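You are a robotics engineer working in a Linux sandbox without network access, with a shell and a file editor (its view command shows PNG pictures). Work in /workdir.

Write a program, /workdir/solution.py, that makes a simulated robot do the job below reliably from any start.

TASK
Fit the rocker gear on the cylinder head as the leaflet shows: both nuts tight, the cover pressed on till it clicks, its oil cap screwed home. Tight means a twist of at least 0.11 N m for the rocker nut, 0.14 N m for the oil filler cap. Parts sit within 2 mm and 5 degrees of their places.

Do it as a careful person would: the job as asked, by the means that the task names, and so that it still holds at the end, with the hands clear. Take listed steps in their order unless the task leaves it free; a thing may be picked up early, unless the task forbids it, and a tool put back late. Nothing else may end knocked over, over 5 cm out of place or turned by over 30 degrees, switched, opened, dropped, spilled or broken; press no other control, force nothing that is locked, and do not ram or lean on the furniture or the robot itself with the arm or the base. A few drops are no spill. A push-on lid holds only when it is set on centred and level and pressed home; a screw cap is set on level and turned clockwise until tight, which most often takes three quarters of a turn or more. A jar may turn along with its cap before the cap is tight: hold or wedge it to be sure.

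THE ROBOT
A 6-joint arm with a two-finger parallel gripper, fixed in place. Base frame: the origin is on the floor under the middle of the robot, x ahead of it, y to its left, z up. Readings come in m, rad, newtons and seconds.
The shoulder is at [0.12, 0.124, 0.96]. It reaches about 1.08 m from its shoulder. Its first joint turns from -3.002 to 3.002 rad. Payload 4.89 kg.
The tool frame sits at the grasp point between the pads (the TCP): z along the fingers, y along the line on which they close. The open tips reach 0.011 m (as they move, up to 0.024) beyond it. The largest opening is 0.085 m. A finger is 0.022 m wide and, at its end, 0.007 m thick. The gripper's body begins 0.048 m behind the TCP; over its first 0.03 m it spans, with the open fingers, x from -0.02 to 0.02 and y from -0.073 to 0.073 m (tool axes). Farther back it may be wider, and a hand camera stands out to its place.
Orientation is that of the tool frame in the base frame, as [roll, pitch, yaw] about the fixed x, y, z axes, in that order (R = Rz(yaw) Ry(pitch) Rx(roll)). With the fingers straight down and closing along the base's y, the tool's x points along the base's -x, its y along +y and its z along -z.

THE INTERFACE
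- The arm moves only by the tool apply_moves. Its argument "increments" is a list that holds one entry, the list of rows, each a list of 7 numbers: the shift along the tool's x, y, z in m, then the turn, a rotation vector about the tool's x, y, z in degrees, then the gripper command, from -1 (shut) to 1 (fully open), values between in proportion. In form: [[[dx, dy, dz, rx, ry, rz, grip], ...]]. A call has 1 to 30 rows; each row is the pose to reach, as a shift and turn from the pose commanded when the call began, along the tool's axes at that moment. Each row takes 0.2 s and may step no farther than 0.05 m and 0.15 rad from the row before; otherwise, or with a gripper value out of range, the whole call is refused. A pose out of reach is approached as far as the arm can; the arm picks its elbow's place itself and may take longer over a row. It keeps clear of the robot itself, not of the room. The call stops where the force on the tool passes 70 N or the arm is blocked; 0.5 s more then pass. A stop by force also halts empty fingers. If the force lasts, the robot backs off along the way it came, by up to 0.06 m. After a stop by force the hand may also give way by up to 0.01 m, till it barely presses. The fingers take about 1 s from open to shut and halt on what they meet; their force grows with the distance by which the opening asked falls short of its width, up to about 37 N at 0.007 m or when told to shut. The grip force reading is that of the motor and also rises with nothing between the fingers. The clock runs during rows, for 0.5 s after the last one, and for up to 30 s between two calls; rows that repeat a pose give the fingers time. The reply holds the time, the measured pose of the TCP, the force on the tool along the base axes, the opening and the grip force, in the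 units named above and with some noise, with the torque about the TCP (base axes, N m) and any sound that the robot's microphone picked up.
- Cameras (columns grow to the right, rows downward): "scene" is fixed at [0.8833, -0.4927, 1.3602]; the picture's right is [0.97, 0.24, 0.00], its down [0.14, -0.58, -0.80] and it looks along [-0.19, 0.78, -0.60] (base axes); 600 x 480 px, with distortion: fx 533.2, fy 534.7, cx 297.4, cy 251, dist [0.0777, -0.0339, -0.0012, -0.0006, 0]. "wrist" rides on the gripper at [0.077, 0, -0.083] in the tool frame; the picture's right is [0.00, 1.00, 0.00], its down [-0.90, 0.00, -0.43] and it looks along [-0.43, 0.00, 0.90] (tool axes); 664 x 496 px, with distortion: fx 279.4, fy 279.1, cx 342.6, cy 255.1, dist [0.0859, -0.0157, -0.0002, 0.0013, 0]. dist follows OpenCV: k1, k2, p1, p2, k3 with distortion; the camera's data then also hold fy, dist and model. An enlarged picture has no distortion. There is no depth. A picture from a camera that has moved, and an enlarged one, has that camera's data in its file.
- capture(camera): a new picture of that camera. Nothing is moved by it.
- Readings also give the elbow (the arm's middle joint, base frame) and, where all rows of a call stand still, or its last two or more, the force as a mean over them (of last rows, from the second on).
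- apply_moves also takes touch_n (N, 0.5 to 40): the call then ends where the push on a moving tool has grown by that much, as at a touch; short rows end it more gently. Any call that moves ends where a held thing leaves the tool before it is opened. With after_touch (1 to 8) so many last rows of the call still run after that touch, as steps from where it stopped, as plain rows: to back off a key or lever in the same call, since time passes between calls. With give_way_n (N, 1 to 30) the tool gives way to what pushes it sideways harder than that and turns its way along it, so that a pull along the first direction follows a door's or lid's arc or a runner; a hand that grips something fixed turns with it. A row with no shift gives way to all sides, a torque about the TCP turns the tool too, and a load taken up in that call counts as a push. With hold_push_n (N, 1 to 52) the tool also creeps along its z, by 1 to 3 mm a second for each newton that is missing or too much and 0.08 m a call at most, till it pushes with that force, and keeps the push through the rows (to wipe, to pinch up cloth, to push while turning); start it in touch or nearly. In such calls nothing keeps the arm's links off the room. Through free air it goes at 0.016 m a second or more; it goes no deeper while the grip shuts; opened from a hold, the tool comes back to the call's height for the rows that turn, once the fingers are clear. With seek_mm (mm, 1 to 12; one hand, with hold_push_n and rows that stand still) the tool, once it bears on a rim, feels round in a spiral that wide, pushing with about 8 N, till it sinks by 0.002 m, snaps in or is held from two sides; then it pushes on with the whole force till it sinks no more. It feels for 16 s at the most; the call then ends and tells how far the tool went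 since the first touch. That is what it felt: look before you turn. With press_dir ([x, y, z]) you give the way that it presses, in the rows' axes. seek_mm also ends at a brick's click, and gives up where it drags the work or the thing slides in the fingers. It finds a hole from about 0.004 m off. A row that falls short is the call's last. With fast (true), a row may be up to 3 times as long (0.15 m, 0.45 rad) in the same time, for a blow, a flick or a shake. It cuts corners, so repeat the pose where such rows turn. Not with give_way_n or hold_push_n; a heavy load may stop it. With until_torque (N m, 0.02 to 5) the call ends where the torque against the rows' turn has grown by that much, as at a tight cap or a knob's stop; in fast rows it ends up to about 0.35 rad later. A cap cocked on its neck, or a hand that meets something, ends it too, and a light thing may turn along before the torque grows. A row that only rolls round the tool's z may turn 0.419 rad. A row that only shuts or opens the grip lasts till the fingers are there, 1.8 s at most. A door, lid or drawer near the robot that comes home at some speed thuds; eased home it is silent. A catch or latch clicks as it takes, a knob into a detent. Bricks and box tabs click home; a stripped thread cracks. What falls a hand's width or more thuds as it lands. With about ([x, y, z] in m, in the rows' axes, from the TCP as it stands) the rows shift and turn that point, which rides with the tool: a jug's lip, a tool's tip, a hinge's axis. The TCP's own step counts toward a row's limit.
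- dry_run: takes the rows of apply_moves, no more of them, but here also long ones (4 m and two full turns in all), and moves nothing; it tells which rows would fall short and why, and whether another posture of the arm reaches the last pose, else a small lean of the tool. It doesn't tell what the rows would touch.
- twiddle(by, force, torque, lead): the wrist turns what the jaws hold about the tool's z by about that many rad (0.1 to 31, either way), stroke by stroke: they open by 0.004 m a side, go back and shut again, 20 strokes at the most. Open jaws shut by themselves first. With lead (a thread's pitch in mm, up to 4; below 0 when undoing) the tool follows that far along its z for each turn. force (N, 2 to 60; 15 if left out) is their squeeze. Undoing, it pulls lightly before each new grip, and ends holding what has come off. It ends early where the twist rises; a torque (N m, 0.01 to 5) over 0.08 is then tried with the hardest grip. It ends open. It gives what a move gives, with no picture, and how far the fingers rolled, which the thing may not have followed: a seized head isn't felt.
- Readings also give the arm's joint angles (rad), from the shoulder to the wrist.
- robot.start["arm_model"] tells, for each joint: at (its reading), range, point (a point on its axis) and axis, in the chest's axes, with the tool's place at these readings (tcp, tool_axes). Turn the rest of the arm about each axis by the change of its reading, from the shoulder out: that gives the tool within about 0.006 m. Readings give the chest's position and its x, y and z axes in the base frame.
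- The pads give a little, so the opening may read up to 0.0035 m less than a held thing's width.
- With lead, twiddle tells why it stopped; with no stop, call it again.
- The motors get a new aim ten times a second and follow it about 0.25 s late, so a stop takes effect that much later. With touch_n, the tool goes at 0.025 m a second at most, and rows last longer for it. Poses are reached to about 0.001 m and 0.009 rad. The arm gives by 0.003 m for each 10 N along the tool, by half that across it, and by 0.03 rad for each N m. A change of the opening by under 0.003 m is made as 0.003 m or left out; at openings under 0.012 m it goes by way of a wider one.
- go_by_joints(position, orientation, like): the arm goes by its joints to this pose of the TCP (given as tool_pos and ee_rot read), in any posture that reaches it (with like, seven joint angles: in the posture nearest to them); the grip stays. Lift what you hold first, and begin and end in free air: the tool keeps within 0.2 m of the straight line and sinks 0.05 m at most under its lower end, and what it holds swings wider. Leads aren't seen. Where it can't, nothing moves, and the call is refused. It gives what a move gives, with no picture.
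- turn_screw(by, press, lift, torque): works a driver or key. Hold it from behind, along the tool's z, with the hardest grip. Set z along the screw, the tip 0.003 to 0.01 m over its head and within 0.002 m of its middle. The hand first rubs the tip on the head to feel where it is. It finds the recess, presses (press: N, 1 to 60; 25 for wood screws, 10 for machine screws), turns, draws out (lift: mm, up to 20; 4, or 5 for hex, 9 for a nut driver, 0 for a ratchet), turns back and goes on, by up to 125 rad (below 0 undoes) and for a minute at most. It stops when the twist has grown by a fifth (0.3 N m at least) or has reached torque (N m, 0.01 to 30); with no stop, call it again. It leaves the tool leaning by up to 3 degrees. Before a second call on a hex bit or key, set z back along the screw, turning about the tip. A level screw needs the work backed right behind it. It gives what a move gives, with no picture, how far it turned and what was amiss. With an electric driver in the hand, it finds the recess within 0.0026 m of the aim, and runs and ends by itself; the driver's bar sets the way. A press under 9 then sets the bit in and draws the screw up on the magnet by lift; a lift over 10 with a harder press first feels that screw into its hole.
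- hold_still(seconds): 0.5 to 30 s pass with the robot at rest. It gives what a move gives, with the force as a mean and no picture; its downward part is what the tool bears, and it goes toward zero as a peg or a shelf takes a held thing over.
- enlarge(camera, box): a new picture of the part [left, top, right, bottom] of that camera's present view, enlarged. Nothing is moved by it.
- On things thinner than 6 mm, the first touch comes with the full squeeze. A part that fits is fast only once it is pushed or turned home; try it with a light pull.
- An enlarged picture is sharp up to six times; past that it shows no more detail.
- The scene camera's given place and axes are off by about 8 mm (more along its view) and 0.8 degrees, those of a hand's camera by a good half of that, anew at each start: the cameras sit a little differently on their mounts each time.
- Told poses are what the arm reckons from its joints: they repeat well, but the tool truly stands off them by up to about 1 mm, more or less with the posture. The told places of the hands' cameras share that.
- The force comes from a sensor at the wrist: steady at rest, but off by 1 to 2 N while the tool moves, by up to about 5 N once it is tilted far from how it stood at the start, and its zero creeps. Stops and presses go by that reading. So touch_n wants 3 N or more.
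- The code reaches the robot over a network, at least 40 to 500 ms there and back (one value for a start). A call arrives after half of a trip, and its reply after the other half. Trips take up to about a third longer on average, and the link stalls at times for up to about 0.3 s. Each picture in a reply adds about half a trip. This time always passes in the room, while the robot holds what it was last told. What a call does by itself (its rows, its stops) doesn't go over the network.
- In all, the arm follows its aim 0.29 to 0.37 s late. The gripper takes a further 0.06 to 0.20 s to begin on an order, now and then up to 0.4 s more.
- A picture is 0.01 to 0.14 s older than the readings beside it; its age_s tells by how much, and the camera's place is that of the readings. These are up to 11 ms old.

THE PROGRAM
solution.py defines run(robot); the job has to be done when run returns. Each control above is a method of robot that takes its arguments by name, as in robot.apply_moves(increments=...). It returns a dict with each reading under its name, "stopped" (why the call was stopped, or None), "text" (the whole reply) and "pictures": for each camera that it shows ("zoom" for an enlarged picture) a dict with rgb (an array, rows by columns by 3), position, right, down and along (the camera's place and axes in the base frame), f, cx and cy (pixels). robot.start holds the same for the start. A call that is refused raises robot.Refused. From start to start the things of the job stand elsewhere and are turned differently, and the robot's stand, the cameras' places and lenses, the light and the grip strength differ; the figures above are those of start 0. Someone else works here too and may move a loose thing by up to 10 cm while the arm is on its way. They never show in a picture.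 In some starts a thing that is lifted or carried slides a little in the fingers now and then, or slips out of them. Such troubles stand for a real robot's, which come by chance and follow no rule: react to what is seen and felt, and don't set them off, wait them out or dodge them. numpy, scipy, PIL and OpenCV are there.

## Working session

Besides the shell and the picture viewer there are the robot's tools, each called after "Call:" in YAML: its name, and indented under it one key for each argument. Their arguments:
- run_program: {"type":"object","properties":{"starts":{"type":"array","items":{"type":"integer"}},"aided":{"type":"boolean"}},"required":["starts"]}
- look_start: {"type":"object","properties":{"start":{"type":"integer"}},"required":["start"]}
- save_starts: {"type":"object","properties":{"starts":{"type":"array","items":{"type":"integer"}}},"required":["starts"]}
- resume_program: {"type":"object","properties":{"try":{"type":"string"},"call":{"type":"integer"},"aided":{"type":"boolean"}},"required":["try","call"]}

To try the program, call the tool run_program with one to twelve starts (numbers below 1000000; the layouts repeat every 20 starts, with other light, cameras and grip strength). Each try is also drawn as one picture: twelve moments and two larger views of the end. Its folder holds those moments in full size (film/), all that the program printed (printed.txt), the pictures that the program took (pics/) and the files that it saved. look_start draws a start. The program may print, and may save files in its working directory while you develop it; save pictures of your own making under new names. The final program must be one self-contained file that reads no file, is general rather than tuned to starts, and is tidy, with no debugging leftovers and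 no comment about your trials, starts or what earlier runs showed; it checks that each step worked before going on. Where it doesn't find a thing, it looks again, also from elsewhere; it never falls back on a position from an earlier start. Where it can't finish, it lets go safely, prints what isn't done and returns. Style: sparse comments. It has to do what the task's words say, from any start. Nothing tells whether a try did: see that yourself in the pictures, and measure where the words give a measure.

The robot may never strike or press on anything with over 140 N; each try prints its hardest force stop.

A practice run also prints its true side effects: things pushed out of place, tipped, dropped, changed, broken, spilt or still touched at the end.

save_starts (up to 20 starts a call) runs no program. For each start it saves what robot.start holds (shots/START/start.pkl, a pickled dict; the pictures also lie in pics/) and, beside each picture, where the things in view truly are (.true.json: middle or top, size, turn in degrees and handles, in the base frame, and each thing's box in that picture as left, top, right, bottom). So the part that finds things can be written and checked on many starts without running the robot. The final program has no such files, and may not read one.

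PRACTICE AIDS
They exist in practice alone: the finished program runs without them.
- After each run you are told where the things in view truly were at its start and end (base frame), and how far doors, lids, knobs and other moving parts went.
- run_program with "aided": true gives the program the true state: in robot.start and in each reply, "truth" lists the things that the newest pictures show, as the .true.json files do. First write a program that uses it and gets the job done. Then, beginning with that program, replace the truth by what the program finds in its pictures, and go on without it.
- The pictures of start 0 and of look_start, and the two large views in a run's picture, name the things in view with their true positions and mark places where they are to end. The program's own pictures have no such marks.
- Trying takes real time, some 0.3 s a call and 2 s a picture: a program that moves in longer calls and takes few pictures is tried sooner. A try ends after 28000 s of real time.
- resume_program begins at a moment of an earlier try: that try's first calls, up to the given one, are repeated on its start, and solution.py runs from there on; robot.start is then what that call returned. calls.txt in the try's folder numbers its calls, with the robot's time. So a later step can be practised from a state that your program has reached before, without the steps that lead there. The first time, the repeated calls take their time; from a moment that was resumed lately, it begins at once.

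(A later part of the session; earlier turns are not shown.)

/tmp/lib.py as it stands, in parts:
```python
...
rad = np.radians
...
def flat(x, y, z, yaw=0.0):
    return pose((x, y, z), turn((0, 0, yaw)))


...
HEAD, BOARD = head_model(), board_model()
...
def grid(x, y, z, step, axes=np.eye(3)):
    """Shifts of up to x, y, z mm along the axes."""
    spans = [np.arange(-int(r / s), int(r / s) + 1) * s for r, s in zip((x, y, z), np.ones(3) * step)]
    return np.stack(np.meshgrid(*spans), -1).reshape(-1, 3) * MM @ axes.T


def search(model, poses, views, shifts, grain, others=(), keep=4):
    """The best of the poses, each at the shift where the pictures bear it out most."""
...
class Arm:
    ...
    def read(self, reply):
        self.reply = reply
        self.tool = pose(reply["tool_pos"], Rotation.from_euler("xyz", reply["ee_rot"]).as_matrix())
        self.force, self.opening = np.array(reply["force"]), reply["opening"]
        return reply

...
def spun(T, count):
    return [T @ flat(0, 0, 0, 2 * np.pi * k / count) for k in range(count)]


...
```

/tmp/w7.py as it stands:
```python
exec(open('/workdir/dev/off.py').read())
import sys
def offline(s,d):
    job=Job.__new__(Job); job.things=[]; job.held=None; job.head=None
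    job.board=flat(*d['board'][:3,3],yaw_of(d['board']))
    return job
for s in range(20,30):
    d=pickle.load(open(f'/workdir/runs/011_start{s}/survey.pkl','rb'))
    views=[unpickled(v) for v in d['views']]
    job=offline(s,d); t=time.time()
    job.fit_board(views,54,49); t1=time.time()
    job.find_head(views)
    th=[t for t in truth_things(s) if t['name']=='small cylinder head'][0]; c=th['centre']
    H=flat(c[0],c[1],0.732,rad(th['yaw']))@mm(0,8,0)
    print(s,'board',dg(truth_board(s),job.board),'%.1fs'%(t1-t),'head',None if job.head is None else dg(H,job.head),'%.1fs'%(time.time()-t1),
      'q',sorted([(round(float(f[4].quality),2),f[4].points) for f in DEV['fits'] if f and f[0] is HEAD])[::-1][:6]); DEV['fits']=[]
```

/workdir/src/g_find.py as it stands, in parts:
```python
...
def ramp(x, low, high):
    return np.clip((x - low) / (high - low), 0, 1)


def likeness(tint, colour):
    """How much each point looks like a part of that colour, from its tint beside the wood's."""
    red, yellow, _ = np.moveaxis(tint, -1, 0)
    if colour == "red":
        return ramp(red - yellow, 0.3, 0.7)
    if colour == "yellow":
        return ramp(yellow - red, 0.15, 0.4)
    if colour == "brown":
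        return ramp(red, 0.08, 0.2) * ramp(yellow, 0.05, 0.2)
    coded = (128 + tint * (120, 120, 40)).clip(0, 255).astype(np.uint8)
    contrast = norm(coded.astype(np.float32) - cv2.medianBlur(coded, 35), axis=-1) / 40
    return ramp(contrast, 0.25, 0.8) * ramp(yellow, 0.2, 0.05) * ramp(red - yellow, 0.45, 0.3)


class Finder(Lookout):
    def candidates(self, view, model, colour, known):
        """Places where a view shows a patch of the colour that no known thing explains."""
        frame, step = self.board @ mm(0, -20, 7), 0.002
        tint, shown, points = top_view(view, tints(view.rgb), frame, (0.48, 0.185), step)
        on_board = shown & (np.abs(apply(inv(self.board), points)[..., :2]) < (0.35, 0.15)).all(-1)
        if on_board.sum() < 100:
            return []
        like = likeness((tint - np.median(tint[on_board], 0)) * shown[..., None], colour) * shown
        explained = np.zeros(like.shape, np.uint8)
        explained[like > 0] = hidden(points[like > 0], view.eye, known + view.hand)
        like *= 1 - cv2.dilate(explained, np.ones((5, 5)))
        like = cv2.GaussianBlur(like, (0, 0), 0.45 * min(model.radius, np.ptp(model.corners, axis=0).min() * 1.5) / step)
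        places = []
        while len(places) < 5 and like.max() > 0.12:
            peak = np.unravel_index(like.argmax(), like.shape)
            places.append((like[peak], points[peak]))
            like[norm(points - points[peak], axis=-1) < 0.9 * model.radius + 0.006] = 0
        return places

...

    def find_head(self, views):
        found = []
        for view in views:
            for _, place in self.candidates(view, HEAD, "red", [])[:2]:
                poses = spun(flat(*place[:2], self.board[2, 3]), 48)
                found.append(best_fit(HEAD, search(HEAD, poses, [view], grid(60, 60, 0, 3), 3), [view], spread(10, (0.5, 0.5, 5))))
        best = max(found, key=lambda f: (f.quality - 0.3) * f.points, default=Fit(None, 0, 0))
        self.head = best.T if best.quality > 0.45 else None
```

View /tmp/m0.png

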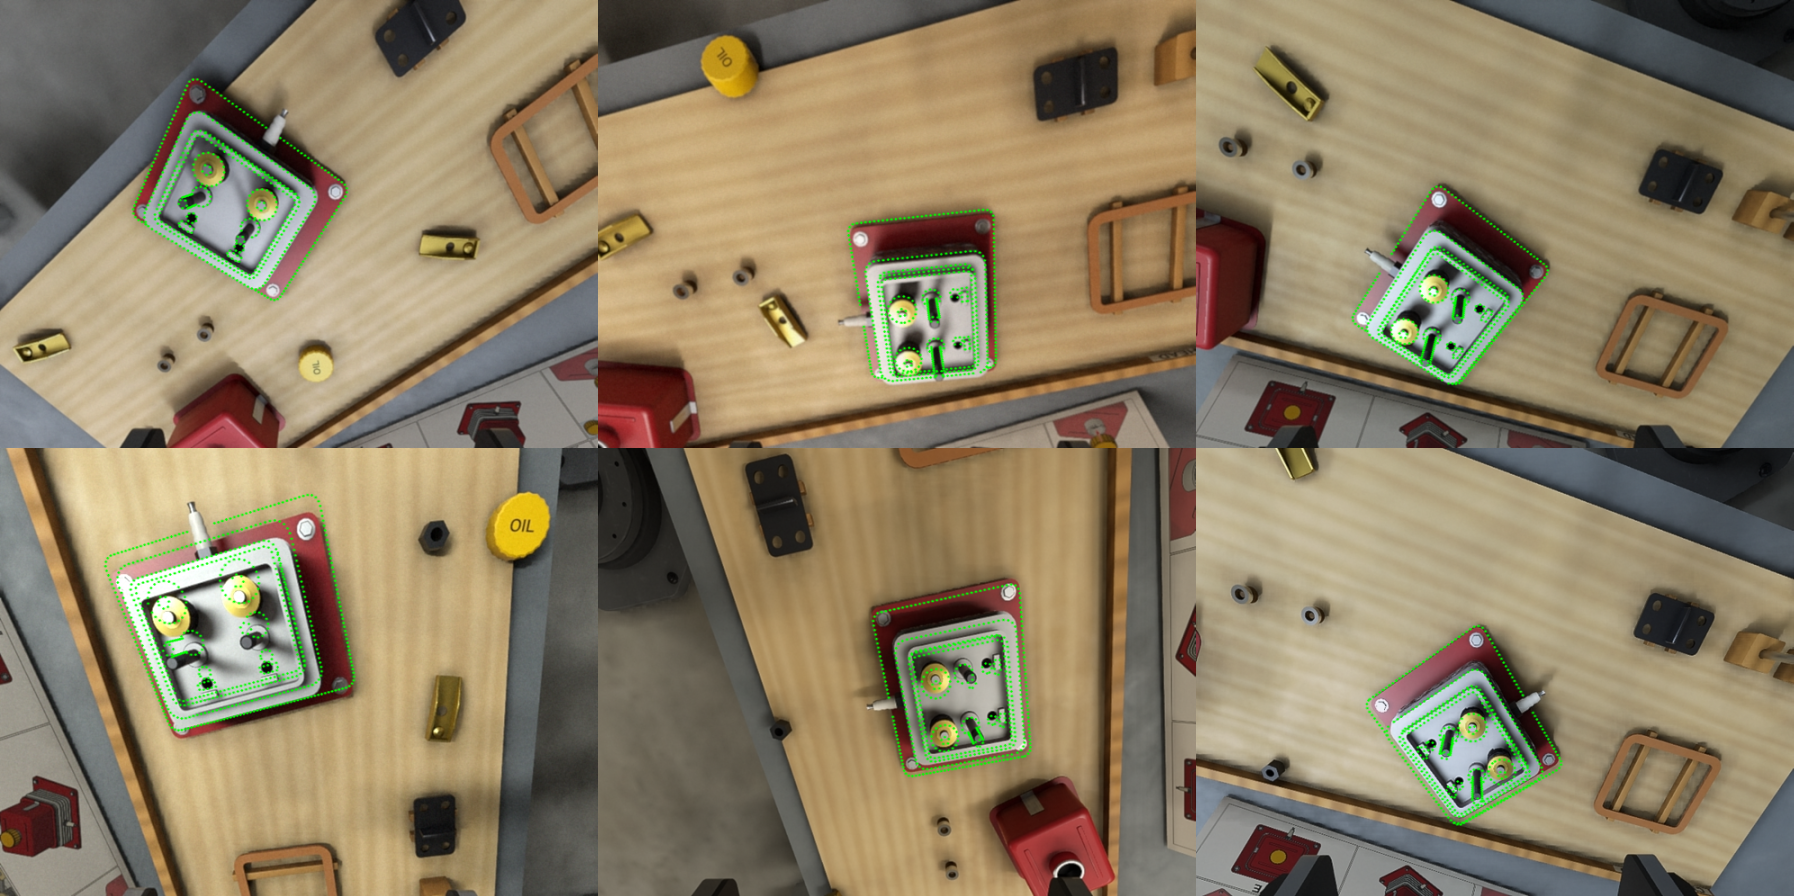

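```bash
cd /workdir; python3 - <<'EOF'
p='src/g_find.py'; s=open(p).read()
s=s.replace('''    if colour == "brown":''','''    if colour == "no wood":
        return ramp(-yellow, 0.08, 0.2)
    if colour == "brown":''')
s=s.replace('''colour) * shown
''','''colour) * shown
        like *= on_board if model is HEAD else 1
''')
old=s[s.index("    def find_head"):]
new='''    def find_head(self, views):
        found = []
        for view in views:
            for _, place in self.candidates(view, HEAD, "no wood", [])[:2]:
                poses = spun(flat(*place[:2], self.board[2, 3]), 48)
                poses = [T for _, T in search(HEAD, poses, [view], grid(80, 80, 0, 4), 4, keep=3)]
                found += search(HEAD, [T @ flat(0, 0, 0, rad(a)) for T in poses for a in (-3, 0, 3)], views,
                                grid(16, 16, 16, (2, 2, 8)), 3, keep=1)
        score, head = max(found, key=lambda f: f[0], default=(0, None))
        self.head = head if score > 0.2 else None
        return sorted(round(float(f[0]), 2) for f in found)
'''
s=s.replace(old,new)
open(p,'w').write(s)
EOF
sed -i 's/job.find_head(views)/sc=job.find_head(views)/; s/sorted(\[(round(float(f\[4\].quality),2).*$/sc)/' /tmp/w7.py; python3 /tmp/w7.py
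```

```text
20 board [ 0.33 -3.79 -8.78 -0.   -0.   -0.3 ] 1.0s head [  4.93  -1.7  -16.78   0.     0.    -0.  ] 2.0s q [0.22, 0.23, 0.26, 0.36, 0.37]
21 board [-7.12 -0.7  -6.65  0.01  0.01 -0.04] 1.0s head [-5.15 -1.48 -6.65  0.    0.   -1.  ] 2.0s q [0.15, 0.15, 0.18, 0.39, 0.39]
22 board [-3.97 -0.13  6.66 -0.03 -0.02 -0.09] 0.9s head [-3.21  1.04  6.66  0.    0.    0.5 ] 2.4s q [0.14, 0.15, 0.2, 0.2, 0.35, 0.35]
23 board [ -6.61  -5.88 -12.1    0.     0.    -0.16] 0.9s head [-3.42 -3.65  3.9   0.    0.    0.5 ] 1.7s q [0.18, 0.24, 0.36, 0.36]
24 board [ 3.19  1.72 -2.8   0.    0.   -0.2 ] 1.0s head [  6.19   2.85 -10.8    0.     0.    -0.5 ] 2.3s q [0.15, 0.16, 0.16, 0.18, 0.26, 0.35]
25 board [ 0.53  1.29 -8.46 -0.01 -0.01  0.05] 0.9s head [ 0.68 -1.   -8.46  0.    0.   -0.  ] 2.0s q [0.21, 0.29, 0.36, 0.37, 0.38]
26 board [-4.33 -4.51  2.95  0.    0.   -0.  ] 1.0s head [-4.18 -0.41  2.95  0.    0.   -0.5 ] 2.1s q [0.15, 0.21, 0.22, 0.32, 0.35]
27 board [ 19.52   5.39 -18.58  -0.    -0.    -0.81] 1.0s head [  6.99  -1.62 -18.58   0.     0.     1.5 ] 1.9s q [0.16, 0.21, 0.26, 0.35, 0.35]
28 board [-4.36 -4.81 -1.51 -0.    0.03  0.21] 0.9s head [-4.43 -3.81 -1.51  0.    0.    0.  ] 2.4s q [0.15, 0.17, 0.19, 0.21, 0.21, 0.36]
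29 board [ -1.06  -2.06 -17.33  -0.01  -0.     0.22] 0.8s head [ 4.9  -3.41 -9.33  0.    0.   -1.5 ] 1.4s q [0.1, 0.16, 0.33, 0.34, 0.37]
```

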